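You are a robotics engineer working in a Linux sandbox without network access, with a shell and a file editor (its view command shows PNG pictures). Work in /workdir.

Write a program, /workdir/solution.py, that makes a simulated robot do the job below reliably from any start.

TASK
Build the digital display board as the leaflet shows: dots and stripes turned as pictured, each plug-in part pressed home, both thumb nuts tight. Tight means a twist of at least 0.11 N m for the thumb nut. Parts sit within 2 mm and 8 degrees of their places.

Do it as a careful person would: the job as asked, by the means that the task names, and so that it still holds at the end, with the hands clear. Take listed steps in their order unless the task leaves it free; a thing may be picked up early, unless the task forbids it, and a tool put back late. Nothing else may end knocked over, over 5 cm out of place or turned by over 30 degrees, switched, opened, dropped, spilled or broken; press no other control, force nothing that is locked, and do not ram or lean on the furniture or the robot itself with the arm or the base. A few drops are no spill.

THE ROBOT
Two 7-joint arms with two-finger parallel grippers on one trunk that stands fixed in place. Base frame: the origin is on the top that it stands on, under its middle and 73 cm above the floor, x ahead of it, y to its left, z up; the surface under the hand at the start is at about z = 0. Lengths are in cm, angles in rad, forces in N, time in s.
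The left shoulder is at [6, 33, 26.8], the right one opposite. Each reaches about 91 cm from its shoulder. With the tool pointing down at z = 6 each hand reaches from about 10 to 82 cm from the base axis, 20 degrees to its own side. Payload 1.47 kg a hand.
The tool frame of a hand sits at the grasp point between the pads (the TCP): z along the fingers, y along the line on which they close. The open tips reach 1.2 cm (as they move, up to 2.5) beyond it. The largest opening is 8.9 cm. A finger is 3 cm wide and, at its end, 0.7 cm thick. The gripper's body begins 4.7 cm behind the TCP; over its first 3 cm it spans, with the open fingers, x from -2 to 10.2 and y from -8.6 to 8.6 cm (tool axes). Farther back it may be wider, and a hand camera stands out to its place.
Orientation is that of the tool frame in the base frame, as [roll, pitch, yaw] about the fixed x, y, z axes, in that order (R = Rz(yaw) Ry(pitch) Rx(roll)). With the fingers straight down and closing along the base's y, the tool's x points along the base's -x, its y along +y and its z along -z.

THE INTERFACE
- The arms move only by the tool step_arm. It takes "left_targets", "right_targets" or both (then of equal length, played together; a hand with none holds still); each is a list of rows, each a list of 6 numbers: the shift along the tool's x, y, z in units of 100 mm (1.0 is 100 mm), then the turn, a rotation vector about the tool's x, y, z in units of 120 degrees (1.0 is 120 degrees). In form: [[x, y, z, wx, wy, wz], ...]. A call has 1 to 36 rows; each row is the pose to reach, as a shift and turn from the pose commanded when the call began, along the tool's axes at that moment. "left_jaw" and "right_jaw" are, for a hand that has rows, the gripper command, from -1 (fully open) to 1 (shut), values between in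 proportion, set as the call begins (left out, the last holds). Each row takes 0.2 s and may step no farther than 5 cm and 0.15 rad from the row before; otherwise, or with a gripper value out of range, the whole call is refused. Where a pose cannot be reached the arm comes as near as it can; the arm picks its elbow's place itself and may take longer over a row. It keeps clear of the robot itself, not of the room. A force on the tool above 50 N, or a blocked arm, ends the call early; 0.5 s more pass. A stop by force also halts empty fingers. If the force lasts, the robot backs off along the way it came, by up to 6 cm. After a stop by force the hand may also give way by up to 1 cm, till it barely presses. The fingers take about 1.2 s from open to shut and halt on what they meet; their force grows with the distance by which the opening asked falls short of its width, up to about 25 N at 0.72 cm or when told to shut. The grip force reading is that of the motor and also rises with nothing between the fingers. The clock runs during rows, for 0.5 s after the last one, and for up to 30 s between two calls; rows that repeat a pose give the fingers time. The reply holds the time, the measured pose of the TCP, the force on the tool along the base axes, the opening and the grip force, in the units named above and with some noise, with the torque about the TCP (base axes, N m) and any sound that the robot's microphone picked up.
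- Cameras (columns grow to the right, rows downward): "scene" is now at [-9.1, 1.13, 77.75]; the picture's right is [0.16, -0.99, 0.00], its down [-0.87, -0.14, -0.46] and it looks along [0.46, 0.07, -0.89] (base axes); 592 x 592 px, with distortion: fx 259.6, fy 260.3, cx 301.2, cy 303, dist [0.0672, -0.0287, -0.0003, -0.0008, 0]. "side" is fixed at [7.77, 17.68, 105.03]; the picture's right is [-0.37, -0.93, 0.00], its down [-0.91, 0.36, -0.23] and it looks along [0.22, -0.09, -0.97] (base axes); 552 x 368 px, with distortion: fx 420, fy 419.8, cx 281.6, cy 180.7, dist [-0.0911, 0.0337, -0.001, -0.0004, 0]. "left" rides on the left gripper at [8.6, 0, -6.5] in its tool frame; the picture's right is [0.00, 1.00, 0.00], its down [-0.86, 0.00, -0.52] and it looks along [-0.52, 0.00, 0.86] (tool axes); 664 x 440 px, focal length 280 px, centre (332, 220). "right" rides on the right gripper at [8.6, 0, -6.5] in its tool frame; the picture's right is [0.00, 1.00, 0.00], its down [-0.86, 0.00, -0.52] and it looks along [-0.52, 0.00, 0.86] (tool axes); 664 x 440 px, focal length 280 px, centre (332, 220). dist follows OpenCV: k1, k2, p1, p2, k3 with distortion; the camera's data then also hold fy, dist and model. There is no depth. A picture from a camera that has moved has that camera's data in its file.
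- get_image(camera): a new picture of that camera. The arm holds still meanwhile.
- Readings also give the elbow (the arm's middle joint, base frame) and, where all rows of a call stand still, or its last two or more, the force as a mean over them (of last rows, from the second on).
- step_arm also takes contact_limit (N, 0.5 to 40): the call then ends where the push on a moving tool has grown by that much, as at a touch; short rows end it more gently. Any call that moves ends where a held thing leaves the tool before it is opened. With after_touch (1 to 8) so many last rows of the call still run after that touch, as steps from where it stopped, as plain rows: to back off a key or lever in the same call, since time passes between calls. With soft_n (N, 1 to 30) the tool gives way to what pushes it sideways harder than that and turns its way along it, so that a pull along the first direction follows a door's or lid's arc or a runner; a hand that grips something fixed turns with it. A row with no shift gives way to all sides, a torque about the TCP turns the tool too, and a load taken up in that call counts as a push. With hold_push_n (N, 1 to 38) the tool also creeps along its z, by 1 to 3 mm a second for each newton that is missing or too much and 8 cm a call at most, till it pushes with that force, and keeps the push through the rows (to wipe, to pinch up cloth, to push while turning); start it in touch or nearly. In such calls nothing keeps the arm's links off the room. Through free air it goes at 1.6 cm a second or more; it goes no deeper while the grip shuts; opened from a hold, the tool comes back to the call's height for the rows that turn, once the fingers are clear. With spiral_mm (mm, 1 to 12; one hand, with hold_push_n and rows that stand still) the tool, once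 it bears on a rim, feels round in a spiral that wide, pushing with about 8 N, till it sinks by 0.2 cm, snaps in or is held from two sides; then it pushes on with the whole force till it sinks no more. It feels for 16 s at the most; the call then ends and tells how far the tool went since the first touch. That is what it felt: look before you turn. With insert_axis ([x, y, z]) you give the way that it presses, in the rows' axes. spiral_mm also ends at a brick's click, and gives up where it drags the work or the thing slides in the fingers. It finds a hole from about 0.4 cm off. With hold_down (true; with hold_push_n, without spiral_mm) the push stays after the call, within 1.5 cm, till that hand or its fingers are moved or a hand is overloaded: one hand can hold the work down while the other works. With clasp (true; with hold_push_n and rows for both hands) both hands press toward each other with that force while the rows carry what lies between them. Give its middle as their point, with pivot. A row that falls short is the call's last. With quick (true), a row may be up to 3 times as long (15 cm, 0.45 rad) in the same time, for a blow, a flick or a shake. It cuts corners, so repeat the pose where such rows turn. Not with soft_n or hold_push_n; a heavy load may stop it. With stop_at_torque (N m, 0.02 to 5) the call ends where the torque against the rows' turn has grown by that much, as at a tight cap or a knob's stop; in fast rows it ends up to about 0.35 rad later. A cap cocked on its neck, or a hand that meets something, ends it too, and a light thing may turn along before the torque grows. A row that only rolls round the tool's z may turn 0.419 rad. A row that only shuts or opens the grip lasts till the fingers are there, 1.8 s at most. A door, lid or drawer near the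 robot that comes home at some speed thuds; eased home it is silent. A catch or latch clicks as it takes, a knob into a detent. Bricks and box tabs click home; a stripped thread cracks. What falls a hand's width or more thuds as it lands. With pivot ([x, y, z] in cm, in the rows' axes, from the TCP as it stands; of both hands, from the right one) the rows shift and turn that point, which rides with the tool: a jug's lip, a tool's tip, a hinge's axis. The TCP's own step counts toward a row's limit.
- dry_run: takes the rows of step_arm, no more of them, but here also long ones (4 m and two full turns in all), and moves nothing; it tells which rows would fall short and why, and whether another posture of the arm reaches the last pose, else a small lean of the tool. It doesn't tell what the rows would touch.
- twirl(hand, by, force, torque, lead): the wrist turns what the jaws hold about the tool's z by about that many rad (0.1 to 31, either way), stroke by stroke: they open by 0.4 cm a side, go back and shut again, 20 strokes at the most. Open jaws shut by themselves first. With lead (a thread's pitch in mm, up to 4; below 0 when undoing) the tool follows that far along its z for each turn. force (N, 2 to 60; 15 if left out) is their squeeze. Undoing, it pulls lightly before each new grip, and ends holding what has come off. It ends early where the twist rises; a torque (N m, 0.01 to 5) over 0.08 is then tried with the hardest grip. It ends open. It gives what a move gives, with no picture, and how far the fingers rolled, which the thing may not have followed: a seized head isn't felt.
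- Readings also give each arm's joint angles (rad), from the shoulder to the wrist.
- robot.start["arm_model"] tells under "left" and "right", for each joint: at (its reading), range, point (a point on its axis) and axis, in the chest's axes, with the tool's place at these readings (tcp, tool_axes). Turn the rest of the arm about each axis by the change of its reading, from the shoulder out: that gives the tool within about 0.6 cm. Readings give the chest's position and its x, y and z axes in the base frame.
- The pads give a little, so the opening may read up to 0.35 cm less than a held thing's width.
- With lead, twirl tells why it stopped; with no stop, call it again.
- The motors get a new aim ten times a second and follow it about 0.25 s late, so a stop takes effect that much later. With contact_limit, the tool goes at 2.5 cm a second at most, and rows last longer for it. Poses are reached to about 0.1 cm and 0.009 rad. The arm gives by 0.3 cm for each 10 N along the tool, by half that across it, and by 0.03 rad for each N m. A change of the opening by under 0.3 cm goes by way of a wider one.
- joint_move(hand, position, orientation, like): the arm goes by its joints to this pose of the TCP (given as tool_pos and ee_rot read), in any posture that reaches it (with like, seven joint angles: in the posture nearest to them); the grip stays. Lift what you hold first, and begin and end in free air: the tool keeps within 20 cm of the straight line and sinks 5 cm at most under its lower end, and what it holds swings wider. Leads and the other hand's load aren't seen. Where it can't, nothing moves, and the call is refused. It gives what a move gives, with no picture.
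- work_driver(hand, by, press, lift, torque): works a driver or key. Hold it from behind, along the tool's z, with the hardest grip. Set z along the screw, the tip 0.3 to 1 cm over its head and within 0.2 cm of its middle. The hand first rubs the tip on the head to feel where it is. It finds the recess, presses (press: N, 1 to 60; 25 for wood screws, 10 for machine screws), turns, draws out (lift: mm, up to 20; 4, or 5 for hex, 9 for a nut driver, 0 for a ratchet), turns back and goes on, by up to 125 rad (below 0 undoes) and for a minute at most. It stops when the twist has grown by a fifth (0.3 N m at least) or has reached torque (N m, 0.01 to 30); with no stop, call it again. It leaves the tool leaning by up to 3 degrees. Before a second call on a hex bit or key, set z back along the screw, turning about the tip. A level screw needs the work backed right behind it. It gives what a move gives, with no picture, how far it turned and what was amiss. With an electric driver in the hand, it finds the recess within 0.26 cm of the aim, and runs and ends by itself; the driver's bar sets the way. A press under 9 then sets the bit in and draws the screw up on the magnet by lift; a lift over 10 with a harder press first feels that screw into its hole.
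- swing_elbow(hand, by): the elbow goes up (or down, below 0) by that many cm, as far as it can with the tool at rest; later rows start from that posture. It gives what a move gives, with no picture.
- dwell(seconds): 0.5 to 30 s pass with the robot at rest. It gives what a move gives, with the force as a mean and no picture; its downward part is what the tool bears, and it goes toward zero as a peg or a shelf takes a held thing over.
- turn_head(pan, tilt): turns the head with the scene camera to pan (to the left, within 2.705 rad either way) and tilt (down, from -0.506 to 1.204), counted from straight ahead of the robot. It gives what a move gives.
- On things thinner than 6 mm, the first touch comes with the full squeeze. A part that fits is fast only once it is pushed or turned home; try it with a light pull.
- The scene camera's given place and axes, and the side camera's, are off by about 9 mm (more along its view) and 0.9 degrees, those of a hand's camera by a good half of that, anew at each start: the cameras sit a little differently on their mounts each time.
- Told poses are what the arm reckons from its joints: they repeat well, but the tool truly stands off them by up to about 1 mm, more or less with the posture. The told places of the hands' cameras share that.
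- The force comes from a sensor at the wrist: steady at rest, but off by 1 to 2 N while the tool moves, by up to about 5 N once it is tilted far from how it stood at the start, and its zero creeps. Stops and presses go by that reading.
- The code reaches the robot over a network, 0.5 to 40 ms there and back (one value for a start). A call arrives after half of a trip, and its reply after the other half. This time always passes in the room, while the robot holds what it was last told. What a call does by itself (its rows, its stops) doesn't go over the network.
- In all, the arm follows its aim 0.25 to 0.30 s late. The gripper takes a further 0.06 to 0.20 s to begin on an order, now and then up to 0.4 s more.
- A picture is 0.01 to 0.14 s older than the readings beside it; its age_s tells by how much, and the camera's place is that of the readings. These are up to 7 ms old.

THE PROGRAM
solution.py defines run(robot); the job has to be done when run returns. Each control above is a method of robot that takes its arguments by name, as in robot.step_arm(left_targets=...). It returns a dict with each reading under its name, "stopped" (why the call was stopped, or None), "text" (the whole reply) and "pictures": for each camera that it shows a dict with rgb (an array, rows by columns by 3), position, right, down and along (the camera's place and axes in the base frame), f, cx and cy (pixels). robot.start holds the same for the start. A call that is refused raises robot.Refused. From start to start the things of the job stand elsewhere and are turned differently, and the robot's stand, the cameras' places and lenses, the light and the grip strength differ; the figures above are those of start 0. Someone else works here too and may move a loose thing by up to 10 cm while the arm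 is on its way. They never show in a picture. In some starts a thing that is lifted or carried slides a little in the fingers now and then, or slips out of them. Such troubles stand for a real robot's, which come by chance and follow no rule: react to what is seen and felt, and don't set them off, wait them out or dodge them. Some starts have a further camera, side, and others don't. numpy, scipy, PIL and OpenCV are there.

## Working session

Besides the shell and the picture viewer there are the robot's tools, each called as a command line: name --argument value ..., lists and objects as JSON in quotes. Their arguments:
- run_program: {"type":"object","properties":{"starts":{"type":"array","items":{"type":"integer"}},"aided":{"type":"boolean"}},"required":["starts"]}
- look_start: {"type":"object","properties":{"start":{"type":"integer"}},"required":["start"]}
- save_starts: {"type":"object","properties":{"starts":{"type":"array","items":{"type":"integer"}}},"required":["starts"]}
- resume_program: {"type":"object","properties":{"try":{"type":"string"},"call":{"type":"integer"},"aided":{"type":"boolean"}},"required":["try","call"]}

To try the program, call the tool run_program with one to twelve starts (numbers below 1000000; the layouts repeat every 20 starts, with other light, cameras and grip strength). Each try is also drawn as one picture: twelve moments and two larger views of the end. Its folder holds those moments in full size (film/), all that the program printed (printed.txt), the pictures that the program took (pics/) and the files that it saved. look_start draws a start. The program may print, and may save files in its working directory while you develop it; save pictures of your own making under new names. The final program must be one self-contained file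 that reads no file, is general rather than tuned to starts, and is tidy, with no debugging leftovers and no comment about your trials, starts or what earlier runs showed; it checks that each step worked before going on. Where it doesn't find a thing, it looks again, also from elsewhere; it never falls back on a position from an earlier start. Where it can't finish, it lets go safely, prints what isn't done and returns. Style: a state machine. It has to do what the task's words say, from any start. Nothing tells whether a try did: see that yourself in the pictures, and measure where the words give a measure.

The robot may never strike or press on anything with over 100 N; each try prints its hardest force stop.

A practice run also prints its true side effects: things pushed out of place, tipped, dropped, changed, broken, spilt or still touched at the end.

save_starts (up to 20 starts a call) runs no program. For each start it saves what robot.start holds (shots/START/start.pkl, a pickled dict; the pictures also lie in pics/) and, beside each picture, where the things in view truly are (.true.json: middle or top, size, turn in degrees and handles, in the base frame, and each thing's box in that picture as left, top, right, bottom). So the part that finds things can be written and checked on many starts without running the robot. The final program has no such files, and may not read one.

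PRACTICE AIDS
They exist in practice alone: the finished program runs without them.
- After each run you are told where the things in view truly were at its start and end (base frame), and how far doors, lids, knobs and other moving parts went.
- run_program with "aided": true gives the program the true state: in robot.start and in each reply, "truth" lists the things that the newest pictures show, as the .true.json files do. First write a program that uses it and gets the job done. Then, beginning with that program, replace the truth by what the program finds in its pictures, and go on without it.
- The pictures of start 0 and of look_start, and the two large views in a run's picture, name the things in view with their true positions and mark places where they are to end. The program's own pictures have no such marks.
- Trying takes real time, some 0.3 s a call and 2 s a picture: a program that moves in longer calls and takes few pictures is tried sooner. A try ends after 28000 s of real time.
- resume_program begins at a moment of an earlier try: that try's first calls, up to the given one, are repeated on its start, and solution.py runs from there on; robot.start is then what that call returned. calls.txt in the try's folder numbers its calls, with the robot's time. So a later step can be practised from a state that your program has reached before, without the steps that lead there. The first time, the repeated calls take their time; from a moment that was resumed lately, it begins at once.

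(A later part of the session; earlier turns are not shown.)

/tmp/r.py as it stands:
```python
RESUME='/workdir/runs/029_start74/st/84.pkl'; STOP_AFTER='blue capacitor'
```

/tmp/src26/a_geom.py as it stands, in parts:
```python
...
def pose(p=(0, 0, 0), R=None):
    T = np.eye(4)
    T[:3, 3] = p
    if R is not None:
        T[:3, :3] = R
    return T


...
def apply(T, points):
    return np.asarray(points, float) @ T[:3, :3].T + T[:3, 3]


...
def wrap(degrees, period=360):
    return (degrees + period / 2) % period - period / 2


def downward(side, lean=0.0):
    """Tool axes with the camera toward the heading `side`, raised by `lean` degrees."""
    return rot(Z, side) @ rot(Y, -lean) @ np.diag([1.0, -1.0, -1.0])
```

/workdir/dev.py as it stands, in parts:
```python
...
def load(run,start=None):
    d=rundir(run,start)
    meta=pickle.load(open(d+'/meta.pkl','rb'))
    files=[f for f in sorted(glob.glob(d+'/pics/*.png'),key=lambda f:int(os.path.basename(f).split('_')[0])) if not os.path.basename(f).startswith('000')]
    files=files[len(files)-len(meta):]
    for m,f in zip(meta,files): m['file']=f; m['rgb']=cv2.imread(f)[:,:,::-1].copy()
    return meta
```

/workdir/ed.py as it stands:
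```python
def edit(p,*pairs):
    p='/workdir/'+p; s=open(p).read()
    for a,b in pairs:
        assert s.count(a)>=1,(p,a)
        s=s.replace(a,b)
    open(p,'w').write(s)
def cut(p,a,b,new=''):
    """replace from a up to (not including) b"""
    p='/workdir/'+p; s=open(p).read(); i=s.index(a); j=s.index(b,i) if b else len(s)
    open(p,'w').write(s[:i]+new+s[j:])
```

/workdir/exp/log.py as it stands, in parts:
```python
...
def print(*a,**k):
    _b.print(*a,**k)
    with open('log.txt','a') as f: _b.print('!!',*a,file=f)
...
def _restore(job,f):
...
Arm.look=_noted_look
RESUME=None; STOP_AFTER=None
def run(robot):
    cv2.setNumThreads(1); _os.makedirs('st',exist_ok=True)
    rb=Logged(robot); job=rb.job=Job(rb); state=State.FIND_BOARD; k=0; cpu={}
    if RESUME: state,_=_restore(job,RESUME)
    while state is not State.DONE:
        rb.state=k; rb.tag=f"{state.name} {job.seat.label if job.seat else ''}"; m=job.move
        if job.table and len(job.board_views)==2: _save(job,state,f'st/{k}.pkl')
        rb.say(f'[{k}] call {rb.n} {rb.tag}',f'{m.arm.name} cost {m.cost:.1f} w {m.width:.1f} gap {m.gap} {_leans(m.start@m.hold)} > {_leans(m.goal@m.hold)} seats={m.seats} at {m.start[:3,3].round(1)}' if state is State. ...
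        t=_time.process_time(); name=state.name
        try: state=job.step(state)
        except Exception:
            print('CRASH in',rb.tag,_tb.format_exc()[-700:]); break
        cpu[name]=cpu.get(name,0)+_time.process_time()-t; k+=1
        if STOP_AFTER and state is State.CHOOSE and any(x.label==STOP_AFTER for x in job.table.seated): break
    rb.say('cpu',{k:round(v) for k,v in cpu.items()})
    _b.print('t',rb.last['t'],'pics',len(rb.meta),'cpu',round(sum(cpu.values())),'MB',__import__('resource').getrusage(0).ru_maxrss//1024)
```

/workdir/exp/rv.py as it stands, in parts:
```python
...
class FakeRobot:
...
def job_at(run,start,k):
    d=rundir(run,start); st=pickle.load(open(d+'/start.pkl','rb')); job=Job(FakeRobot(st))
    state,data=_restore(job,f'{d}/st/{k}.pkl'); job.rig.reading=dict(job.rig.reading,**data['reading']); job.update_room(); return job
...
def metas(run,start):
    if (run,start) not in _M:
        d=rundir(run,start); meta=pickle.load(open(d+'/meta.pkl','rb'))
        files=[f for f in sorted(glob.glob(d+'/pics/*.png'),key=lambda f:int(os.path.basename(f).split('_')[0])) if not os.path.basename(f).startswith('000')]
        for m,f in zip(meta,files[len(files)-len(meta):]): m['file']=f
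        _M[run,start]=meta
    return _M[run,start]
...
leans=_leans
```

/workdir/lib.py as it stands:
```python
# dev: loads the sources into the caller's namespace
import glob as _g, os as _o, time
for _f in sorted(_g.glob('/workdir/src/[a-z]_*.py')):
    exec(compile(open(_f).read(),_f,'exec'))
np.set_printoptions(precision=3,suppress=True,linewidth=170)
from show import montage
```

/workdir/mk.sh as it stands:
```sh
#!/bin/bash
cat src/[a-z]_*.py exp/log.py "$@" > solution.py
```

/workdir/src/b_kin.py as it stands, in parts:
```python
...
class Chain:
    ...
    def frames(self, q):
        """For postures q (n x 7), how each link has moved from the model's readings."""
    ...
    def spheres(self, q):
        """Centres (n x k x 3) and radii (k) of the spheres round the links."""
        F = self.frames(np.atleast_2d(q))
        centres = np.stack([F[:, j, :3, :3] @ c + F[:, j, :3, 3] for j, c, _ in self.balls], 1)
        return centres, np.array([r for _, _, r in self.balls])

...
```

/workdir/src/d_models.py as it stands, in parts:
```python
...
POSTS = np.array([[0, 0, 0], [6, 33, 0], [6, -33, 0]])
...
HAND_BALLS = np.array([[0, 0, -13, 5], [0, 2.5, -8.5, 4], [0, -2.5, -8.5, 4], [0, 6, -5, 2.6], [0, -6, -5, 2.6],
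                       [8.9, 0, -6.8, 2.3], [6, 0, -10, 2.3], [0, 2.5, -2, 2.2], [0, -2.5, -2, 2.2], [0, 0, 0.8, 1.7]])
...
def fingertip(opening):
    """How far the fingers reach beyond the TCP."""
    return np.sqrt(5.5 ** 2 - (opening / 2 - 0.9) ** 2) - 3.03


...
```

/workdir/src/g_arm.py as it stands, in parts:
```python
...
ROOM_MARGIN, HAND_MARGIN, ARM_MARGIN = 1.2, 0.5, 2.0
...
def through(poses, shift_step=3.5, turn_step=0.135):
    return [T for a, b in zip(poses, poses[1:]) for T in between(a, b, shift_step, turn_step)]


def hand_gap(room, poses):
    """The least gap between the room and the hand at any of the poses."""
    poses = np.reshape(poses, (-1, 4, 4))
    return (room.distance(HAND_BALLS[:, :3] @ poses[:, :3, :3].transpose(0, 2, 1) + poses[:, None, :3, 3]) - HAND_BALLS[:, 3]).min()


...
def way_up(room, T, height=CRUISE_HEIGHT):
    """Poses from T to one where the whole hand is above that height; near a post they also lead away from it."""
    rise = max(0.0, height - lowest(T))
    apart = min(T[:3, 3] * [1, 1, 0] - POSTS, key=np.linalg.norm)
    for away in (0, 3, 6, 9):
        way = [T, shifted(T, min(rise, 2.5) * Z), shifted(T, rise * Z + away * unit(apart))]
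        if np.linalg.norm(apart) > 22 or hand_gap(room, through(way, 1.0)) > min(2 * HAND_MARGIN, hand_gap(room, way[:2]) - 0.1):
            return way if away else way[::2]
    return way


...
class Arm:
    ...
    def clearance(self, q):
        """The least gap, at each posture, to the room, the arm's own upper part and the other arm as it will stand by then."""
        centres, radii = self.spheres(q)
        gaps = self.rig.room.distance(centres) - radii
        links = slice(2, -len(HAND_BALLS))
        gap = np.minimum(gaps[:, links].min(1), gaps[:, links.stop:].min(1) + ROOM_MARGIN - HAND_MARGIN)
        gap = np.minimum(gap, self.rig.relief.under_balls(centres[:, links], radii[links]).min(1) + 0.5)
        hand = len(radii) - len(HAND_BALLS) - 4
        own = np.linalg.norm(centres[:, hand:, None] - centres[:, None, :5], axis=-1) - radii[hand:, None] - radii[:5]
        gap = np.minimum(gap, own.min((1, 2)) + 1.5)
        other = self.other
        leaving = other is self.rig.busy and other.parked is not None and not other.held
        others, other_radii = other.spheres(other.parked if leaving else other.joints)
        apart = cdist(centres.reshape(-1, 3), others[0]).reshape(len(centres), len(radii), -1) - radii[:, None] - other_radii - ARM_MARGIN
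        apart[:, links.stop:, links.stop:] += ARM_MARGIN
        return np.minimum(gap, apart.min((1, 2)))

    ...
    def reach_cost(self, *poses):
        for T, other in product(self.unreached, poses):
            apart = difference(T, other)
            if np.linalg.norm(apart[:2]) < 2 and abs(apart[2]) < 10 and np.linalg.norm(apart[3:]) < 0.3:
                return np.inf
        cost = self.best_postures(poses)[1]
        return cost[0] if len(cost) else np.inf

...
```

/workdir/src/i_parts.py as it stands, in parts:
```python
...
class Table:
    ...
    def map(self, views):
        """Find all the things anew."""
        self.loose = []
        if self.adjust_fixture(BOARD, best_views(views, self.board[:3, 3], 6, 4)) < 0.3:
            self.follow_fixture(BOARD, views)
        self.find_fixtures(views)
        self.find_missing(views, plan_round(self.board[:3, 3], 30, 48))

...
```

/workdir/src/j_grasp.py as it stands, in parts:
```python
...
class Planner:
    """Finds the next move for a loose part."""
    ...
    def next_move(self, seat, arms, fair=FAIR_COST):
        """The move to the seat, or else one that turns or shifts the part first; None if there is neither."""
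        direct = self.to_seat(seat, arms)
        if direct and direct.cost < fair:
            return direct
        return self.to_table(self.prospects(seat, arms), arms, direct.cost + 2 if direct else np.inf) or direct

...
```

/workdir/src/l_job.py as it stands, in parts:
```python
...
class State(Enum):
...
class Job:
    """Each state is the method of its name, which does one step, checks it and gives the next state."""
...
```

run_program --starts '[0,2,5,11]' --aided true

```text
start 0: the program ran to its end; ended at 1151 s after 583 calls; force stops 0; side effects: none; picture: runs/033_start0/film.png
truly, at the start (base frame, cm): coin cell middle [29.8, -28.6, 2.0], turned -90.0 degrees; red window pane middle [38.8, -23.3, 2.1], turned -90.0 degrees; digit module middle [40.1, 38.7, 0.7], turned 132.0 degrees; digit module middle [30.6, 32.3, 1.8], turned 131.0 degrees; digit module middle [31.3, 44.1, 0.7], turned 129.0 degrees; digit module middle [22.3, 16.5, 0.7], turned 103.0 degrees; colon module middle [46.2, 40.4, 0.7], turned 153.0 degrees; long chip middle [19.3, 21.4, 0.5], turned -153.0 degrees; short chip middle [44.6, 12.4, 0.5], turned 86.0 degrees; blue capacitor middle [25.1, 36.6, 0.7], turned -178.0 degrees; brown capacitor middle [23.9, 9.3, 0.5], turned 118.0 degrees; orange relay middle [31.7, 37.8, 1.0], turned 57.0 degrees; buzzer module middle [45.2, 5.3, 0.8], turned -37.0 degrees; white fuse middle [29.7, -23.7, 2.0], turned -90.0 degrees; red button cap middle [45.7, -14.6, 0.5], turned 132.0 degrees; yellow button cap middle [58.3, -21.4, 0.5], turned 74.0 degrees
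truly, at the end (base frame, cm): white spacer middle [11.2, -3.2, 0.9], turned -91.0 degrees; red window pane middle [38.8, -23.3, 2.1], turned -90.0 degrees; digit module middle [40.1, 38.7, 0.7], turned 132.0 degrees; digit module middle [30.6, 32.3, 1.8], turned 131.0 degrees; digit module middle [31.3, 44.1, 0.7], turned 129.0 degrees; digit module middle [22.3, 16.5, 0.7], turned 103.0 degrees; colon module middle [46.2, 40.4, 0.7], turned 153.0 degrees; long chip middle [19.3, 21.4, 0.5], turned -153.0 degrees; short chip middle [44.6, 12.4, 0.5], turned 86.0 degrees; blue capacitor middle [25.1, 36.6, 0.7], turned -178.0 degrees; brown capacitor middle [23.9, 9.3, 0.5], turned 118.0 degrees; orange relay middle [31.7, 37.8, 1.0], turned 57.0 degrees; buzzer module middle [45.2, 5.3, 0.8], turned -37.0 degrees; white fuse middle [29.7, -23.7, 2.0], turned -90.0 degrees; red button cap middle [45.7, -14.6, 0.5], turned 132.0 degrees; yellow button cap middle [58.3, -21.4, 0.5], turned 74.0 degrees
70 84

start 2: the program ran to its end; ended at 866 s after 561 calls; force stops 0; side effects: none; picture: runs/033_start2/film.png
truly, at the start (base frame, cm): coin cell middle [19.8, -38.6, 2.0], turned -90.0 degrees; white spacer middle [33.5, -9.0, 0.9], turned -105.0 degrees; white spacer middle [33.6, -20.2, 0.9], turned -118.0 degrees; red window pane middle [28.8, -33.3, 2.1], turned -90.0 degrees; digit module middle [11.8, 13.6, 0.7], turned -40.0 degrees; digit module middle [32.7, 10.0, 0.9], turned -173.0 degrees; digit module middle [23.8, 14.2, 1.8], turned -176.0 degrees; digit module middle [30.5, 29.4, 0.7], turned 174.0 degrees; colon module middle [17.5, 32.2, 0.7], turned -112.0 degrees; long chip middle [39.4, 18.7, 0.5], turned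 -15.0 degrees; short chip middle [13.3, 6.9, 0.5], turned -94.0 degrees; blue capacitor middle [25.1, 28.1, 0.7], turned 84.0 degrees; brown capacitor middle [19.0, -22.3, 0.5], turned 62.0 degrees; orange relay middle [14.3, 19.2, 0.8], turned 59.0 degrees; buzzer module middle [35.5, 4.1, 0.8], turned 94.0 degrees; white fuse middle [19.7, -33.7, 2.0], turned -90.0 degrees
truly, at the end (base frame, cm): coin cell middle [17.6, -38.2, 2.0], turned -96.0 degrees; white spacer middle [33.5, -9.0, 0.9], turned -105.0 degrees; white spacer middle [33.6, -20.2, 0.9], turned -118.0 degrees; red window pane middle [27.7, -33.0, 2.1], turned -91.0 degrees; digit module middle [11.8, 13.6, 0.7], turned -40.0 degrees; digit module middle [32.7, 10.0, 0.9], turned -173.0 degrees; digit module middle [23.8, 14.2, 1.8], turned -176.0 degrees; digit module middle [30.5, 29.4, 0.7], turned 174.0 degrees; colon module middle [17.5, 32.2, 0.7], turned -112.0 degrees; long chip middle [39.4, 18.7, 0.5], turned -15.0 degrees; short chip middle [13.3, 6.9, 0.5], turned -94.0 degrees; blue capacitor middle [25.1, 28.1, 0.7], turned 84.0 degrees; brown capacitor middle [19.0, -22.3, 0.5], turned 62.0 degrees; orange relay middle [14.3, 19.2, 0.8], turned 59.0 degrees; buzzer module middle [35.5, 4.1, 0.8], turned 94.0 degrees; white fuse middle [18.0, -33.3, 2.0], turned -94.0 degrees
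41 399

start 5: the program ran to its end; ended at 1101 s after 553 calls; force stops 0; side effects: none; picture: runs/033_start5/film.png
truly, at the start (base frame, cm): coin cell middle [22.6, -29.4, 2.0], turned -69.0 degrees; white spacer middle [18.1, -36.8, 0.9], turned -73.0 degrees; white spacer middle [48.0, 3.1, 0.9], turned 129.0 degrees; red window pane middle [29.2, -21.2, 2.1], turned -69.0 degrees; digit module middle [43.6, 20.0, 0.7], turned 5.0 degrees; digit module middle [29.1, 43.2, 0.7], turned 87.0 degrees; digit module middle [43.3, 33.8, 0.7], turned -101.0 degrees; digit module middle [31.4, 16.5, 0.7], turned -107.0 degrees; colon module middle [21.5, 27.5, 0.7], turned -127.0 degrees; long chip middle [23.0, 6.4, 0.5], turned -21.0 degrees; short chip middle [44.1, 29.0, 0.5], turned 158.0 degrees; blue capacitor middle [27.1, 25.8, 1.4], turned -101.0 degrees; brown capacitor middle [44.8, 43.0, 0.5], turned -25.0 degrees; orange relay middle [41.3, 15.4, 1.0], turned -16.0 degrees; buzzer module middle [42.6, -2.5, 0.8], turned -96.0 degrees; white fuse middle [20.8, -24.8, 2.0], turned -69.0 degrees
truly, at the end (base frame, cm): coin cell middle [25.3, -27.6, 2.0], turned -85.0 degrees; white spacer middle [8.3, -36.0, 0.9], turned -72.0 degrees; white spacer middle [48.0, 3.1, 0.9], turned 129.0 degrees; red window pane middle [33.9, -20.6, 2.1], turned -73.0 degrees; digit module middle [43.6, 20.0, 0.7], turned 5.0 degrees; digit module middle [29.1, 43.2, 0.7], turned 87.0 degrees; digit module middle [43.3, 33.8, 0.7], turned -101.0 degrees; digit module middle [31.4, 16.5, 0.7], turned -107.0 degrees; colon module middle [21.5, 27.5, 0.7], turned -127.0 degrees; long chip middle [23.0, 6.4, 0.5], turned -21.0 degrees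; short chip middle [44.1, 29.0, 0.5], turned 158.0 degrees; blue capacitor middle [27.1, 25.8, 1.4], turned -101.0 degrees; brown capacitor middle [44.8, 43.0, 0.5], turned -25.0 degrees; orange relay middle [41.3, 15.4, 1.0], turned -16.0 degrees; buzzer module middle [42.6, -2.5, 0.8], turned -96.0 degrees; white fuse middle [24.7, -22.8, 2.0], turned -83.0 degrees
70 85

start 11: the program ran to its end; ended at 1106 s after 552 calls; force stops 0; side effects: none; picture: runs/033_start11/film.png
truly, at the start (base frame, cm): coin cell middle [29.8, -28.6, 2.0], turned -90.0 degrees; white spacer middle [38.6, -36.2, 0.9], turned -125.0 degrees; white spacer middle [48.0, -19.4, 0.9], turned -173.0 degrees; red window pane middle [38.8, -23.3, 2.1], turned -90.0 degrees; digit module middle [21.6, 31.5, 0.7], turned -99.0 degrees; digit module middle [25.1, 37.7, 0.7], turned 6.0 degrees; digit module middle [23.1, 0.3, 0.7], turned 47.0 degrees; digit module middle [43.2, 16.2, 0.7], turned -13.0 degrees; colon module middle [24.0, 10.1, 0.7], turned -125.0 degrees; long chip middle [14.7, 20.8, 0.5], turned 81.0 degrees; short chip middle [43.4, 24.6, 0.5], turned 99.0 degrees; blue capacitor middle [37.3, 33.9, 2.5], turned 83.0 degrees; brown capacitor middle [30.5, 27.7, 1.9], turned 165.0 degrees; orange relay middle [43.4, 31.7, 1.0], turned 110.0 degrees; buzzer module middle [42.8, 41.4, 0.8], turned 109.0 degrees; white fuse middle [29.7, -23.7, 2.0], turned -90.0 degrees
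truly, at the end (base frame, cm): coin cell middle [29.8, -28.6, 2.0], turned -90.0 degrees; white spacer middle [38.6, -36.2, 0.9], turned -125.0 degrees; white spacer middle [48.0, -19.4, 0.9], turned -173.0 degrees; red window pane middle [38.8, -23.3, 2.1], turned -90.0 degrees; digit module middle [21.6, 31.5, 0.7], turned -99.0 degrees; digit module middle [25.1, 37.7, 0.7], turned 6.0 degrees; digit module middle [23.1, 0.3, 0.7], turned 47.0 degrees; digit module middle [43.2, 16.2, 0.7], turned -13.0 degrees; colon module middle [24.0, 10.1, 0.7], turned -125.0 degrees; long chip middle [14.7, 20.8, 0.5], turned 81.0 degrees; short chip middle [43.4, 24.6, 0.5], turned 99.0 degrees; blue capacitor middle [37.3, 33.9, 2.5], turned 83.0 degrees; brown capacitor middle [30.5, 27.7, 1.9], turned 165.0 degrees; orange relay middle [43.4, 31.7, 1.0], turned 110.0 degrees; buzzer module middle [42.8, 41.4, 0.8], turned 109.0 degrees; white fuse middle [29.7, -23.7, 2.0], turned -90.0 degrees
70 82
```

```bash
cd /workdir; cat > exp/col.py <<'E'
from rv import *
import re,collections
st=pickle.load(open('runs/033_start0/start.pkl','rb')); job=Job(FakeRobot(st)); arm=job.rig.arms['right']; c=arm.chain
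D=[x for s in (0,2,5,11) for x in pickle.load(open(f'runs/033_start{s}/col.pkl','rb'))]
why=lambda x:(re.search(r'\(row \d+: ([^;]*);',x['txt'][0])[1] if x['txt'] else (x['st'] or 'ok')[:20])
B=[x for x in D if 'body' in why(x)]
def parts(q):
    cen,rad=arm.spheres(q); cen=cen[0]; n=len(rad); h=n-len(HAND_BALLS)
    col=np.hypot(np.maximum(np.linalg.norm(cen[:,:2]-POSTS[2,:2],axis=1),0),np.maximum(0,cen[:,2]-20))-rad
    own=np.linalg.norm(cen[h-4:,None]-cen[None,:5],axis=-1)-rad[h-4:,None]-rad[:5]
    return col[h:],own,cen,rad
if __name__=='__main__':
  print(collections.Counter(map(why,D)))
  for x in B[::4]:
    col,own,cen,rad=parts(x['q']); i,j=np.unravel_index(own.argmin(),own.shape)
    tip=apply(x['T'],[0,0,fingertip(x['w'])])
    print(f"d{x['d']:.0f} s{wrap(x['side']-x['d'],180):.0f} l{x['lean']:.0f} w{x['w']:.0f} tip r{np.linalg.norm(tip[:2]-POSTS[2,:2]):.1f} z{tip[2]:.1f} col {col.min():.1f}@{col.argmin()} own {own.min():.1f}@{i},{j} q4 {x['q'][3]:.1f} q6 {x['q'][5]:.1f}")
E
./py exp/col.py
```

```text
Counter({"the arm would meet the robot's body": 220, 'joint 2, 4 at its end (1 is at the shoulder)': 10, 'joint 4, 7 at its end (1 is at the shoulder)': 8, 'joint 4 at its end (1 is at the shoulder)': 6, 'stopped in row 3 (ri': 4, 'stopped in row 9 (ri': 2, 'stopped in row 13 (r': 1})
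d-119 s27 l-34 w2 tip r9.3 z3.8 col 8.5@9 own 6.1@0,0 q4 3.0 q6 1.1
d-59 s49 l36 w0 tip r9.0 z1.9 col 5.8@5 own 3.0@0,0 q4 3.1 q6 1.0
d-75 s14 l23 w0 tip r12.7 z3.8 col 6.0@5 own 4.0@0,0 q4 3.0 q6 1.0
d-45 s-4 l28 w2 tip r11.6 z1.4 col 5.8@5 own 3.3@0,1 q4 3.0 q6 1.0
d11 s55 l46 w0 tip r9.5 z4.1 col 7.3@3 own 4.5@9,1 q4 2.9 q6 1.2
d-123 s-50 l29 w2 tip r10.6 z1.9 col 6.9@5 own 2.7@1,1 q4 3.1 q6 1.0
d-1 s-52 l45 w2 tip r10.5 z3.8 col 8.4@5 own 4.7@9,0 q4 2.9 q6 1.2
d-82 s4 l24 w0 tip r12.1 z2.9 col 5.5@5 own 2.9@1,0 q4 3.0 q6 1.1
d85 s-51 l33 w0 tip r9.4 z3.8 col 6.0@5 own 2.5@1,1 q4 3.1 q6 1.1
d43 s-52 l-36 w2 tip r10.0 z2.2 col 7.4@3 own 5.4@1,1 q4 3.0 q6 1.1
d-130 s-20 l21 w2 tip r12.6 z2.6 col 5.9@5 own 2.8@1,1 q4 3.1 q6 1.0
d-58 s43 l-22 w0 tip r9.4 z3.1 col 6.5@4 own -2.3@0,1 q4 3.2 q6 1.5
d-63 s-20 l22 w2 tip r13.1 z1.2 col 6.5@5 own 2.6@1,1 q4 3.1 q6 0.9
d-51 s26 l35 w2 tip r10.0 z3.8 col 5.9@5 own 5.0@9,1 q4 3.0 q6 1.1
d-108 s44 l47 w0 tip r8.6 z2.9 col 6.8@5 own 4.8@9,1 q4 2.9 q6 1.2
d16 s-19 l11 w2 tip r15.2 z3.2 col 6.6@5 own 2.4@0,0 q4 3.2 q6 0.9
d12 s13 l-24 w2 tip r9.8 z2.4 col 8.7@9 own 2.0@0,0 q4 3.1 q6 1.0
d-125 s30 l40 w2 tip r9.6 z3.9 col 6.7@5 own 2.2@9,1 q4 2.9 q6 1.5
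d-133 s-17 l-27 w2 tip r9.8 z2.0 col 8.8@9 own 3.4@1,1 q4 3.1 q6 1.0
d-18 s-10 l12 w2 tip r15.8 z3.2 col 6.8@5 own 2.8@1,1 q4 3.1 q6 0.9
d-18 s22 l19 w0 tip r13.7 z3.6 col 6.6@5 own 3.1@0,0 q4 3.1 q6 1.0
d62 s-29 l43 w0 tip r8.2 z1.8 col 5.7@5 own 6.1@9,0 q4 2.9 q6 1.1
d55 s-19 l-22 w2 tip r9.6 z3.6 col 8.5@7 own 2.3@0,0 q4 3.2 q6 1.1
d-127 s29 l59 w0 tip r9.1 z3.7 col 8.5@9 own 4.6@9,1 q4 2.7 q6 1.3
d-82 s-7 l-27 w2 tip r7.9 z2.1 col 6.9@9 own 2.9@1,1 q4 3.1 q6 1.1
d88 s-25 l20 w0 tip r12.9 z2.0 col 6.2@5 own 2.2@1,1 q4 3.1 q6 0.9
d-49 s-17 l-34 w2 tip r9.3 z3.2 col 8.5@9 own 6.3@1,1 q4 3.0 q6 1.1
d87 s-49 l33 w0 tip r9.5 z3.5 col 6.0@5 own 3.1@1,1 q4 3.1 q6 1.1
d28 s-30 l25 w0 tip r11.5 z2.7 col 5.9@5 own 2.5@1,1 q4 3.1 q6 1.0
d-77 s26 l51 w0 tip r7.9 z3.1 col 6.9@5 own 3.5@9,1 q4 2.8 q6 1.2
d-95 s52 l56 w2 tip r8.6 z2.9 col 7.0@7 own 4.4@9,1 q4 2.8 q6 1.2
d27 s-2 l32 w2 tip r10.5 z2.6 col 5.6@5 own 3.9@9,1 q4 2.6 q6 -1.0
d-78 s-50 l36 w0 tip r9.4 z2.7 col 6.2@5 own 3.0@1,1 q4 3.1 q6 1.1
d24 s-49 l16 w0 tip r10.6 z3.1 col 6.0@5 own -5.0@0,1 q4 3.2 q6 2.0
d-131 s2 l20 w2 tip r13.0 z3.4 col 5.6@5 own 2.2@0,1 q4 3.0 q6 1.1
d40 s-36 l63 w2 tip r9.6 z3.3 col 9.1@9 own 5.9@9,0 q4 2.6 q6 1.3
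d-79 s-45 l15 w0 tip r11.7 z3.6 col 6.4@5 own -4.1@0,1 q4 3.2 q6 1.7
d-6 s-45 l62 w2 tip r10.2 z2.7 col 9.3@8 own 6.4@9,0 q4 2.7 q6 1.3
d31 s-26 l21 w2 tip r12.4 z2.5 col 5.9@5 own 2.2@1,1 q4 3.1 q6 1.0
d32 s-15 l55 w2 tip r9.6 z2.2 col 9.2@9 own 5.2@9,0 q4 2.7 q6 1.3
d-130 s53 l10 w0 tip r15.2 z2.4 col 9.3@3 own -2.5@0,1 q4 3.2 q6 1.2
d-37 s27 l43 w0 tip r9.2 z2.4 col 6.7@5 own 3.7@1,0 q4 2.9 q6 1.2
d-79 s-44 l33 w2 tip r9.8 z2.9 col 6.2@5 own 3.7@1,1 q4 3.1 q6 1.1
d-56 s-45 l-27 w2 tip r9.9 z3.1 col 7.3@3 own 1.5@1,1 q4 3.1 q6 1.1
d-34 s-29 l63 w0 tip r9.1 z2.8 col 8.6@9 own 6.0@9,1 q4 2.6 q6 1.7
d24 s40 l48 w0 tip r9.6 z2.5 col 7.8@5 own 6.0@9,1 q4 2.9 q6 1.1
d53 s-49 l43 w2 tip r9.5 z2.4 col 7.1@5 own 5.1@9,0 q4 3.0 q6 1.1
d-41 s-21 l66 w2 tip r9.1 z2.9 col 8.8@9 own 7.1@9,0 q4 2.6 q6 1.4
d3 s-17 l-35 w0 tip r9.9 z2.9 col 9.0@9 own 5.7@1,1 q4 3.0 q6 1.1
d-124 s-46 l-16 w2 tip r12.2 z3.1 col 7.9@3 own -3.4@0,1 q4 3.2 q6 1.4
d-14 s37 l-16 w2 tip r10.6 z3.4 col 7.8@4 own -3.1@0,1 q4 3.2 q6 1.6
d-71 s9 l-18 w0 tip r9.1 z2.9 col 7.9@9 own -3.1@0,1 q4 3.2 q6 1.6
d-3 s13 l34 w2 tip r10.5 z2.6 col 6.1@5 own 4.4@1,0 q4 3.0 q6 1.1
d-28 s53 l61 w0 tip r9.1 z4.1 col 7.5@7 own 4.2@9,1 q4 2.8 q6 1.3
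d-104 s47 l58 w0 tip r8.3 z2.8 col 7.2@7 own 6.3@9,1 q4 2.8 q6 1.2
```

```bash
cd /workdir; cat > exp/colfit.py <<'E'
from col import *
from scipy.optimize import least_squares
Qb=np.array([x['q'] for x in B])
Qf=np.array([x['q0'] for x in D]+[x['q'] for x in D if x not in [] and 'body' not in why(x)]+[m['q']['right'] for r,S in ((32,(96,98,140,81,87,88,91,92,83,93,89,97)),) for s in S for m in metas(r,s) if m['cam']=='right'])
def geo(Q):
    cen,rad=arm.spheres(Q); F=c.frames(Q); return cen,rad,F
cb,rad,Fb=geo(Qb); cf,_,Ff=geo(Qf); n=len(rad); h=n-len(HAND_BALLS)
print(n,h,[ (j) for j,_,_ in c.balls])
mov=list(range(h-8,n)); sta=list(range(5))
def dist(cen):
    own=np.linalg.norm(cen[:,mov,None]-cen[:,None,sta],axis=-1)-rad[sta]
    col=np.hypot(np.linalg.norm(cen[:,mov,:2]-POSTS[2,:2],axis=2),np.maximum(0,cen[:,mov,2]-20))-7.4
    d=np.concatenate([own,col[...,None]],2)-rad[mov][:,None]
    d[:,:4,2:5]=99
    return d
db,df=dist(cb),dist(cf); M=len(mov)
def f(p,d): return (d-p[:M,None]-p[None,M:]).min((1,2))
def res(p): return np.r_[f(p,db),3*np.minimum(0,f(p,df)),0.15*p]
best=None
for k in range(12):
    r=least_squares(res,np.random.default_rng(k).normal(0.5,1,M+6),loss='soft_l1',f_scale=0.4)
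    if best is None or r.cost<best.cost: best=r
p=best.x; print(p[:8].round(1),p[8:M].round(1),p[M:].round(1)); e=f(p,db); print(np.quantile(e,[0,.05,.25,.5,.75,.95,1]).round(1),f(p,df).min().round(1))
k=[np.unravel_index((d-p[:M,None]-p[None,M:]).argmin(),d.shape) for d in db]; print(collections.Counter((int(a),int(b)) for a,b in k).most_common(12))
for x,ee,kk in zip(B,e,k):
    if abs(ee)>1.3: print(round(ee,1),[int(v) for v in kk],f"s{wrap(x['side']-x['d'],180):.0f} l{x['lean']:.0f}",x['q'].round(1))
E
./py exp/colfit.py 2>&1 | head -50
```

```text
30 20 [1, 1, 1, 1, 2, 2, 2, 3, 3, 3, 3, 3, 3, 4, 4, 4, 4, 4, 5, 5]
[ 0.6  0.9 -3.5  0.1 -2.9  2.8  0.4  0.5] [ 0.3 -0.2  0.2 -0.6  0.  -0.3 -0.  -0.   0.5  1.9] [-0.5 -2.4 -0.1 -0.1  0.2 -1.1]
[-1.3 -1.  -0.3  0.1  0.5  1.   1.4] -0.3
[((17, 5), 129), ((13, 5), 67), ((5, 1), 19), ((12, 5), 3), ((5, 0), 2)]
1.3 [17, 5] s-52 l45 [-0.6 -0.2  0.1  2.9  0.3  1.2 -3. ]
1.4 [17, 5] s-21 l-33 [-2.5 -0.4 -0.2  3.   0.1  1.1  0.2]
1.3 [17, 5] s-45 l62 [-1.2  0.3  0.6  2.7  0.1  1.3 -2.9]
-1.3 [17, 5] s-15 l-25 [-1.2 -0.9 -0.9  3.2 -0.6  1.2  0.6]
1.3 [17, 5] s20 l57 [ 0.9  0.3 -0.7  2.7  0.   1.3  2.9]
```

```bash
cd /workdir; cat > exp/colfit2.py <<'E'
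from col import *
from scipy.optimize import least_squares
Qb=np.array([x['q'] for x in B]); cb,rad=arm.spheres(Qb); h=len(rad)-len(HAND_BALLS)
own=(np.linalg.norm(cb[:,h-3,None]-cb[:,:2],axis=-1)-rad[:2]-rad[h-3]).min(1)
Tb=np.array([x['T'] for x in B]); W=np.array([x['w'] for x in B]); ok=own>1.2
print(np.sort(own)[:40].round(1))
def f(p,T,W):
    R0,R1=p[:2]; out=[]
    for x,y,z,r in p[2:].reshape(-1,4):
        for s in (1,-1):
            P=(T[:,:3,:3]@np.array([x,s*y,z]))+T[:,:3,3]
            out.append(np.linalg.norm(P[:,:2]-POSTS[2,:2],axis=1)-(R0+R1*P[:,2]/10)-r)
    return np.array(out)
best=None; rng=np.random.default_rng(0); p0=np.r_[7,0, 0,0.5,2,1, 8.9,0.5,-6.8,1, 0,4,-3,1]
for k in range(30):
    r=least_squares(lambda p:np.r_[f(p,Tb[ok],W[ok]).min(0),0.03*(p-p0)],p0+rng.normal(0,1,14)*np.r_[1,.1,np.ones(12)],loss='soft_l1',f_scale=0.3)
    if best is None or r.cost<best.cost: best=r
p=best.x; print(p[:2].round(2),p[2:].reshape(-1,4).round(1)); F=f(p,Tb[ok],W[ok]); e=F.min(0); print(np.quantile(e,[0,.05,.25,.5,.75,.95,1]).round(2),collections.Counter(F.argmin(0)//2))
k=F.argmin(0)//2
for j in range(3):
  if (k==j).sum()>5:
    X=[x for x,o in zip(B,ok) if o]
    for nm,v in (('w',W[ok]),('d',np.array([x['d'] for x in X])),('lean',np.array([x['lean'] for x in X]))): print(j,nm,np.corrcoef(v[k==j],e[k==j])[0,1].round(2),end='; ')
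    print(e[k==j].std().round(2))
E
./py exp/colfit2.py 2>&1 | head -50
```

```text
[-0.   0.1  0.2  0.2  0.2  0.3  0.3  0.3  0.3  0.3  0.3  0.3  0.4  0.4  0.4  0.4  0.4  0.5  0.5  0.5  0.5  0.6  0.6  0.7  0.7  0.7  0.9  1.   1.5  1.7  1.8  1.8  2.
  2.1  2.2  2.2  2.4  2.4  2.4  2.5]
[6.13 1.11] [[ 1.9 -0.   1.1  2.1]
 [10.5 -0.9 -9.1 -0.6]
 [-2.4  1.  -0.2  1.5]]
[-1.42 -1.11 -0.35  0.02  0.39  0.88  1.6 ] Counter({np.int64(0): 89, np.int64(1): 62, np.int64(2): 41})
0 w 0.48; 0 d 0.35; 0 lean 0.05; 0.67
1 w 0.18; 1 d 0.03; 1 lean -0.05; 0.33
2 w 0.42; 2 d 0.1; 2 lean -0.08; 0.66
```

```bash
cd /workdir; cat > exp/colfit3.py <<'E'
from col import *
from scipy.optimize import least_squares
Qb=np.array([x['q'] for x in B]); cb,rad=arm.spheres(Qb); h=len(rad)-len(HAND_BALLS)
own=(np.linalg.norm(cb[:,h-3,None]-cb[:,:2],axis=-1)-rad[:2]-rad[h-3]).min(1)
ok=own>1.2; X_=[x for x,o in zip(B,ok) if o]; T=np.array([x['T'] for x in X_]); W=np.array([x['w'] for x in X_]); d=np.array([x['d'] for x in X_])
def f(p):
    cx,cy,R1,a,b,cc,m,x,y,z,r,k=p; out=[]
    for sx in (1,-1):
      for sy in (1,-1):
        P=np.einsum('nab,nb->na',T[:,:3,:3],np.c_[np.full(len(W),sx*a),sy*(k*W/2+b),fingertip(W)-cc])+T[:,:3,3]
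        out.append(np.linalg.norm(P[:,:2]-POSTS[2,:2]-[cx,cy],axis=1)-m-R1*(P[:,2]-3)/10)
    for sy in (1,-1):
        P=T[:,:3,:3]@np.array([x,sy*y,z])+T[:,:3,3]
        out.append(np.linalg.norm(P[:,:2]-POSTS[2,:2]-[cx,cy],axis=1)-r)
    return np.array(out)
best=None; rng=np.random.default_rng(0); p0=np.r_[0,0,0,1.5,.7,0,8.5,10,1,-8,7.5,1]
for k in range(30):
    r=least_squares(lambda p:np.r_[f(p).min(0),0.03*(p-p0)],p0+rng.normal(0,.5,12),loss='soft_l1',f_scale=0.3)
    if best is None or r.cost<best.cost: best=r
p=best.x; print(p.round(2)); F=f(p); e=F.min(0); k=F.argmin(0)<4; print(e[k].std(),e[~k].std())
tip=T[:,:3,:3]@np.array([0,0,2.4])+T[:,:3,3]; az=np.degrees(np.arctan2(tip[:,1]+33,tip[:,0]-6))
for a in range(-150,110,20):
    s=k&(az>=a)&(az<a+20); print(a,s.sum(),e[s].mean().round(2),e[s].std().round(2),end=' | ')
print()
for a in np.arange(1,4.5,.5):
    s=k&(tip[:,2]>=a)&(tip[:,2]<a+.5); print(a,s.sum(),e[s].mean().round(2),e[s].std().round(2),end=' | ')
print(); 
for x,ee in list(zip(X_,e))[:40:4]: print(round(ee,1),x['txt'][0][60:],np.linalg.norm((x['T']-x['goal'])[:2,3]).round(1),(x['T']-x['goal'])[2,3].round(1))
E
./py exp/colfit3.py 2>&1 | head -50
```

```text
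[ 0.48  0.04  1.94  1.18 -0.    1.08  8.28  9.91  0.66 -8.97  7.85  1.21]
0.5118801805055785 0.3125440499796953
-150 9 0.95 0.26 | -130 11 0.29 0.29 | -110 15 -0.62 0.26 | -90 14 -0.71 0.27 | -70 16 -0.16 0.19 | -50 11 0.15 0.19 | -30 6 0.3 0.26 | -10 10 0.36 0.14 | 10 13 0.32 0.19 | 30 12 0.1 0.21 | 50 11 -0.36 0.19 | 70 2 -0.42 0.05 | 90 1 0.27 0.0 | 
1.0 1 0.44 0.0 | 1.5 10 -0.32 0.33 | 2.0 26 0.12 0.5 | 2.5 24 0.03 0.51 | 3.0 32 -0.02 0.52 | 3.5 20 -0.13 0.5 | 4.0 13 0.09 0.4 | 
-0.0 ow 17 (row 17: the arm would meet the robot's body; short by 0.4 cm and 0.0 rad) 5.5 -0.0
0.2 ow 17 (row 17: the arm would meet the robot's body; short by 0.6 cm and 0.0 rad) 5.9 -0.0
-0.4 ow 10 (row 10: the arm would meet the robot's body; short by 0.6 cm and 0.0 rad) 9.8 -0.0
0.2 ow 18 (row 18: the arm would meet the robot's body; short by 0.5 cm and 0.0 rad) 5.2 -0.0
-0.0 ow 16 (row 16: the arm would meet the robot's body; short by 0.4 cm and 0.0 rad) 5.8 -0.0
0.3 ow 16 (row 16: the arm would meet the robot's body; short by 0.9 cm and 0.0 rad) 6.6 -0.0
1.2 ow 16 (row 16: the arm would meet the robot's body; short by 0.4 cm and 0.0 rad) 6.1 -0.0
-0.0 ow 18 (row 18: the arm would meet the robot's body; short by 0.5 cm and 0.0 rad) 5.1 -0.0
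0.3 ow 16 (row 16: the arm would meet the robot's body; short by 0.6 cm and 0.0 rad) 6.3 0.1
-0.5 ow 19 (row 19: the arm would meet the robot's body; short by 0.7 cm and 0.0 rad) 4.8 -0.0
```

```bash
cd /workdir; python3 - <<'E'
from ed import *
edit('src/g_arm.py',
('''        hand = len(radii) - len(HAND_BALLS) - 4
        own = np.linalg.norm(centres[:, hand:, None] - centres[:, None, :5], axis=-1) - radii[hand:, None] - radii[:5]
        gap = np.minimum(gap, own.min((1, 2)) + 1.5)
''','''        wrist = links.stop - 3
        own = np.linalg.norm(centres[:, wrist:, None] - centres[:, None, :5], axis=-1) - radii[wrist:, None] - radii[:5]
        gap = np.minimum(gap, own.min((1, 2)) - 0.8)
'''),
('''        if np.linalg.norm(apart) > 22 or hand_gap(room, through(way, 1.0)) > min(2 * HAND_MARGIN, hand_gap(room, way[:2]) - 0.1):
            return way if away else way[::2]
''','''        if np.linalg.norm(apart) > 22 or rise == 0:
            return way[::2]
        if hand_gap(room, way[2]) > 3 and hand_gap(room, through(way, 1.0)) > min(2 * HAND_MARGIN, hand_gap(room, way[:2]) - 0.1):
            return way if away else way[::2]
'''))
E
./mk.sh exp/o.py; cat > /tmp/a.py <<'E'
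from rv import *
import sys
for r,s,k in ((32,87,48),(32,96,int(sys.argv[1])),(32,93,int(sys.argv[2]))):
  job=job_at(r,s,k); p=job.part; pl=Planner(job.rig,job.table,p); print(s,p.kind.name,p.middle.round(1))
  arm=min(job.arms,key=lambda a:np.linalg.norm(a.chain.shoulder-p.middle)); t=time.time()
  m=pl.next_move(job.seat,job.arms); print(m and (m.arm.name,round(m.cost,1),leans(m.start@m.hold),leans(m.goal@m.hold),m.width,m.seats),time.time()-t)
  for lean in (30,45,60,70,-15,-25,-35):
        print(lean,' '.join(f'{arm.reach_cost(pose(p.middle-downward(s,lean)[:,2]*2,downward(s,lean))):4.1f}' for s in range(0,360,20)).replace(' inf','   .'))
E
grep "PLAN right nut" runs/032_start96/log.txt | head -1;  grep "PLAN right nut" runs/032_start93/log.txt | head -1; ./py /tmp/a.py $(grep "PLAN right nut" runs/032_start96/log.txt | head -1 | tr -d '[' | cut -d']' -f1) $(grep "PLAN right nut" runs/032_start93/log.txt | head -1 | tr -d '[' | cut -d']' -f1)
```

```text
[164] call 763 PLAN right nut 
[186] call 774 PLAN right nut 
87 short chip [13.6 26.1  0.8]
('left', np.float64(10.8), '-12/-30/0', '60/-30/0', np.float64(1.0000000000000004), False) 2.108381986618042
30    .    .    .    .    .    .    .    .    .    .    .    .    .    .    .    .    .    .
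45    .    .    .    .  5.5    .    .  8.9  9.0    .    .    .    .    .    .    .    .    .
60    .    .    .    .    .  3.8  3.7  3.8  3.7  3.9  5.0    .    .    .    .    .    .    .
70    .    .    .    .    .  4.5  4.0  3.9  4.1    .  4.7    .    .    .    .    .    .    .
-15    .    .    .    .    .    .    .    .    .    .    .    .    .    .    .    .    .    .
-25    .    .    .    .    .    .    .    .    .    .    .    .    .    .  8.4  4.5  4.0  4.3
-35  3.7    .    .    .    .    .    .    .    .    .    .    .    .    .  3.4  2.6  2.3  2.7
96 nut [  3.8 -42.3   0.4]
('right', np.float64(5.7), '45/60/0', '-120/60/0', 1.8, True) 1.6889193058013916
30    .    .    .    .    .    .    .    .    .    .    .    .    .    .    .    .    .    .
45    .    .    .    .    .    .    .    .    .    .    .    .    .    .    .    .    .    .
60    .  5.3  4.6  5.7  4.7  4.7  4.7    .    .    .    .    .    .    .    .    .    .    .
70    .  4.8  4.0  3.9  3.8  3.8  3.8  4.5    .    .    .    .    .    .    .    .    .    .
-15    .    .    .    .    .    .    .    .    .    .    .    .    .    .    .    .    .    .
-25    .    .    .    .    .    .    .    .    .    .    .    .  5.7  4.7    .    .    .    .
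-35    .    .    .    .    .    .    .    .    .    .    .  4.2  3.5  3.3  3.7  4.6    .    .
93 nut [  8.1 -42.6   0.4]
('right', np.float64(5.6), '140/60/0', '-120/60/0', 1.8, True) 1.6298463344573975
30    .    .    .    .    .    .    .    .    .    .    .    .    .    .    .    .    .    .
45    .    .    .    .    .    .    .    .    .    .    .    .    .    .    .    .    .    .
60    .    .  5.5  4.4  4.3  4.4  4.3  4.3  5.1    .    .    .    .    .    .    .    .    .
70    .    .  5.1  3.5  3.5  3.6  3.5  3.4  3.9    .    .    .    .    .    .    .    .    .
-15    .    .    .    .    .    .    .    .    .    .    .    .    .    .    .    .    .    .
-25    .    .    .    .    .    .    .    .    .    .    .    .    .  5.0  4.4  4.6    .    .
-35    .    .    .    .    .    .    .    .    .    .    .    .  4.3  3.3  3.0  3.2  3.9    .
```

```bash
cd /workdir; python3 - <<'E'
from ed import *
edit('exp/log.py',
('''    if RESUME: state,_=_restore(job,RESUME)
''','''    stop=None
    if RESUME:
        def off(x): r=_pickle.load(open(x[0],'rb'))['reading']; return sum(np.abs(np.array(r[k+'_tool_pos'])-robot.start[k+'_tool_pos']).sum() for k in ('left','right'))+abs(r['t']-robot.start['t'])/100
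        f,stop=min(RESUME,key=off); state,_=_restore(job,f)
'''),
('''if STOP_AFTER and state is State.CHOOSE and any(x.label==STOP_AFTER for''','''if stop and state is State.CHOOSE and any(x.label==stop for'''),
('RESUME=None; STOP_AFTER=None','RESUME=None'))
E
cat > rs.sh <<'E'
#!/bin/bash
# rs.sh RUN:START:STATE[:stop label] ... : build for resumes, print the calls
echo "RESUME=[" > /tmp/r.py
for a in "$@"; do IFS=: read r s k l <<< "$a"; d=$(printf '%03d_start%s' $r $s)
echo "('/workdir/runs/$d/st/$k.pkl','$l')," >> /tmp/r.py; echo $d $(grep "^\[$k\] " runs/$d/log.txt | cut -c1-60); done
echo "]" >> /tmp/r.py; ./mk.sh /tmp/r.py
E
chmod +x rs.sh; ./rs.sh "32:87:47:short chip" "32:96:163:" "32:93:185:"
```

```text
032_start87 [47] call 219 INSPECT short chip
032_start96 [163] call 754 INSPECT right nut
032_start93 [185] call 766 INSPECT right nut
```

resume_program --try "032_start87" --call 219 --aided true

```text
start 87: the program ran to its end; ended at 553 s after 132 calls; force stops 0; side effects: none; picture: runs/034_start87/film.png
truly, at the start (base frame, cm): coin cell middle [23.7, -41.9, 2.0], turned -89.0 degrees; white spacer middle [35.2, -13.9, 0.9], turned 10.0 degrees; red window pane middle [32.6, -36.4, 2.1], turned -89.0 degrees; digit module middle [33.8, 13.5, 0.7], turned 98.0 degrees; digit module middle [17.0, 5.5, 0.7], turned -70.0 degrees; digit module middle [34.4, 21.5, 0.7], turned -37.0 degrees; digit module middle [16.0, 11.2, 0.7], turned -173.0 degrees; colon module middle [28.9, 7.1, 0.7], turned 94.0 degrees; long chip middle [7.5, 15.1, 0.5], turned 107.0 degrees; short chip middle [13.6, 26.1, 0.5], turned -12.0 degrees; blue capacitor middle [32.9, 6.7, 0.7], turned -76.0 degrees; brown capacitor middle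 [34.9, -20.4, 0.5], turned 106.0 degrees; orange relay middle [19.6, 25.4, 2.0], turned -158.0 degrees; buzzer module middle [21.3, -19.7, 0.8], turned 22.0 degrees; white fuse middle [23.6, -37.0, 2.0], turned -89.0 degrees; red button cap middle [32.4, -2.7, 0.5], turned 14.0 degrees
truly, at the end (base frame, cm): coin cell middle [23.7, -41.9, 2.0], turned -89.0 degrees; red window pane middle [32.6, -36.4, 2.1], turned -89.0 degrees; digit module middle [26.3, -10.0, 2.4], turned -90.0 degrees; digit module middle [26.3, -5.5, 2.4], turned -90.0 degrees; digit module middle [26.3, -12.9, 2.4], turned -90.0 degrees; digit module middle [26.3, -2.6, 2.4], turned -90.0 degrees; colon module middle [26.3, -7.8, 2.4], turned 90.0 degrees; long chip middle [21.8, -2.6, 2.2], turned -90.0 degrees; short chip middle [13.6, 26.1, 0.5], turned -12.0 degrees; blue capacitor middle [32.9, 6.7, 0.7], turned -76.0 degrees; brown capacitor middle [34.9, -20.4, 0.5], turned 106.0 degrees; orange relay middle [19.6, 25.4, 2.0], turned -158.0 degrees; buzzer module middle [21.3, -19.7, 0.8], turned 22.0 degrees; white fuse middle [23.6, -37.0, 2.0], turned -89.0 degrees; red button cap middle [32.4, -2.7, 0.5], turned 14.0 degrees; yellow button cap middle [19.5, -23.3, 0.5], turned -121.0 degrees
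short chip: the left arm did not get through: it fell short
short chip: the left arm did not get through: it fell short
short chip: the right arm did not get through: it fell short
short chip: there is no way to take hold of the part
short chip: there is no way to take hold of the part
short chip: there is no way to take hold of the part
short chip: there is no way to take hold of the part
short chip: there is no way to take hold of the part
short chip: there is no way to take hold of the part
short chip: there is no way to take hold of the part
short chip: there is no way to take hold of the part
short chip: there is no way to take hold of the part
short chip: there is no way to take hold of the part
short chip: there is no way to take hold of the part
short chip: there is no way to take hold of the part
short chip: there is no way to take hold of the part
Not done: short chip, brown capacitor, blue capacitor, buzzer, relay, fuse, cell, red cap, yellow cap, left spacer, right spacer, pane, left nut, right nut
t 553.5 pics 32 cpu 33 MB 176
```

resume_program --try "032_start96" --call 754 --aided true

```text
start 96: the program ran to its end; ended at 1788 s after 130 calls; force stops 0; side effects: none; picture: runs/035_start96/film.png
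truly, at the start (base frame, cm): coin cell middle [19.8, -38.6, 2.0], turned -90.0 degrees; white spacer middle [9.0, -11.2, 0.9], turned -59.0 degrees; white spacer middle [40.1, -46.9, 0.9], turned 89.0 degrees; red window pane middle [28.8, -33.2, 2.1], turned -90.0 degrees; digit module middle [29.6, 5.7, 0.7], turned -66.0 degrees; digit module middle [33.9, -5.8, 0.7], turned -107.0 degrees; digit module middle [27.7, 33.1, 0.7], turned -55.0 degrees; digit module middle [12.3, 12.8, 0.7], turned 160.0 degrees; colon module middle [35.5, 30.1, 0.7], turned -80.0 degrees; long chip middle [36.9, 16.4, 0.5], turned 64.0 degrees; short chip middle [6.2, -5.9, 0.5], turned -21.0 degrees; blue capacitor middle [15.0, 23.8, 0.7], turned -98.0 degrees; brown capacitor middle [10.8, -19.4, 0.5], turned 164.0 degrees; orange relay middle [33.9, -13.3, 1.0], turned 176.0 degrees; buzzer module middle [15.1, -20.4, 0.8], turned -54.0 degrees; white fuse middle [19.7, -33.7, 2.0], turned -90.0 degrees
truly, at the end (base frame, cm): coin cell middle [18.7, -11.3, 2.6], turned 91.0 degrees; white spacer middle [26.3, -15.7, 2.4], turned 99.0 degrees; white spacer middle [26.2, 0.2, 2.4], turned -104.0 degrees; red window pane middle [26.2, -7.8, 3.4], turned 90.0 degrees; digit module middle [26.3, -5.6, 2.4], turned -90.0 degrees; digit module middle [26.3, -12.9, 2.4], turned -90.0 degrees; digit module middle [26.3, -2.6, 2.4], turned -90.0 degrees; long chip middle [21.8, -2.6, 2.2], turned -90.0 degrees; short chip middle [21.8, -7.4, 2.1], turned -90.0 degrees; blue capacitor middle [21.8, -11.2, 3.0], turned -89.0 degrees; brown capacitor middle [21.8, -14.5, 2.9], turned -88.0 degrees; orange relay middle [18.7, -1.0, 2.7], turned 90.0 degrees; buzzer module middle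 [18.7, -4.4, 2.4], turned -90.0 degrees; white fuse middle [18.7, -7.8, 2.4], turned 90.0 degrees; red button cap middle [18.7, -13.9, 2.5], turned -66.0 degrees; yellow button cap middle [18.7, -16.1, 2.5], turned -40.0 degrees
The board is built.
t 1788.3 pics 37 cpu 14 MB 164
```

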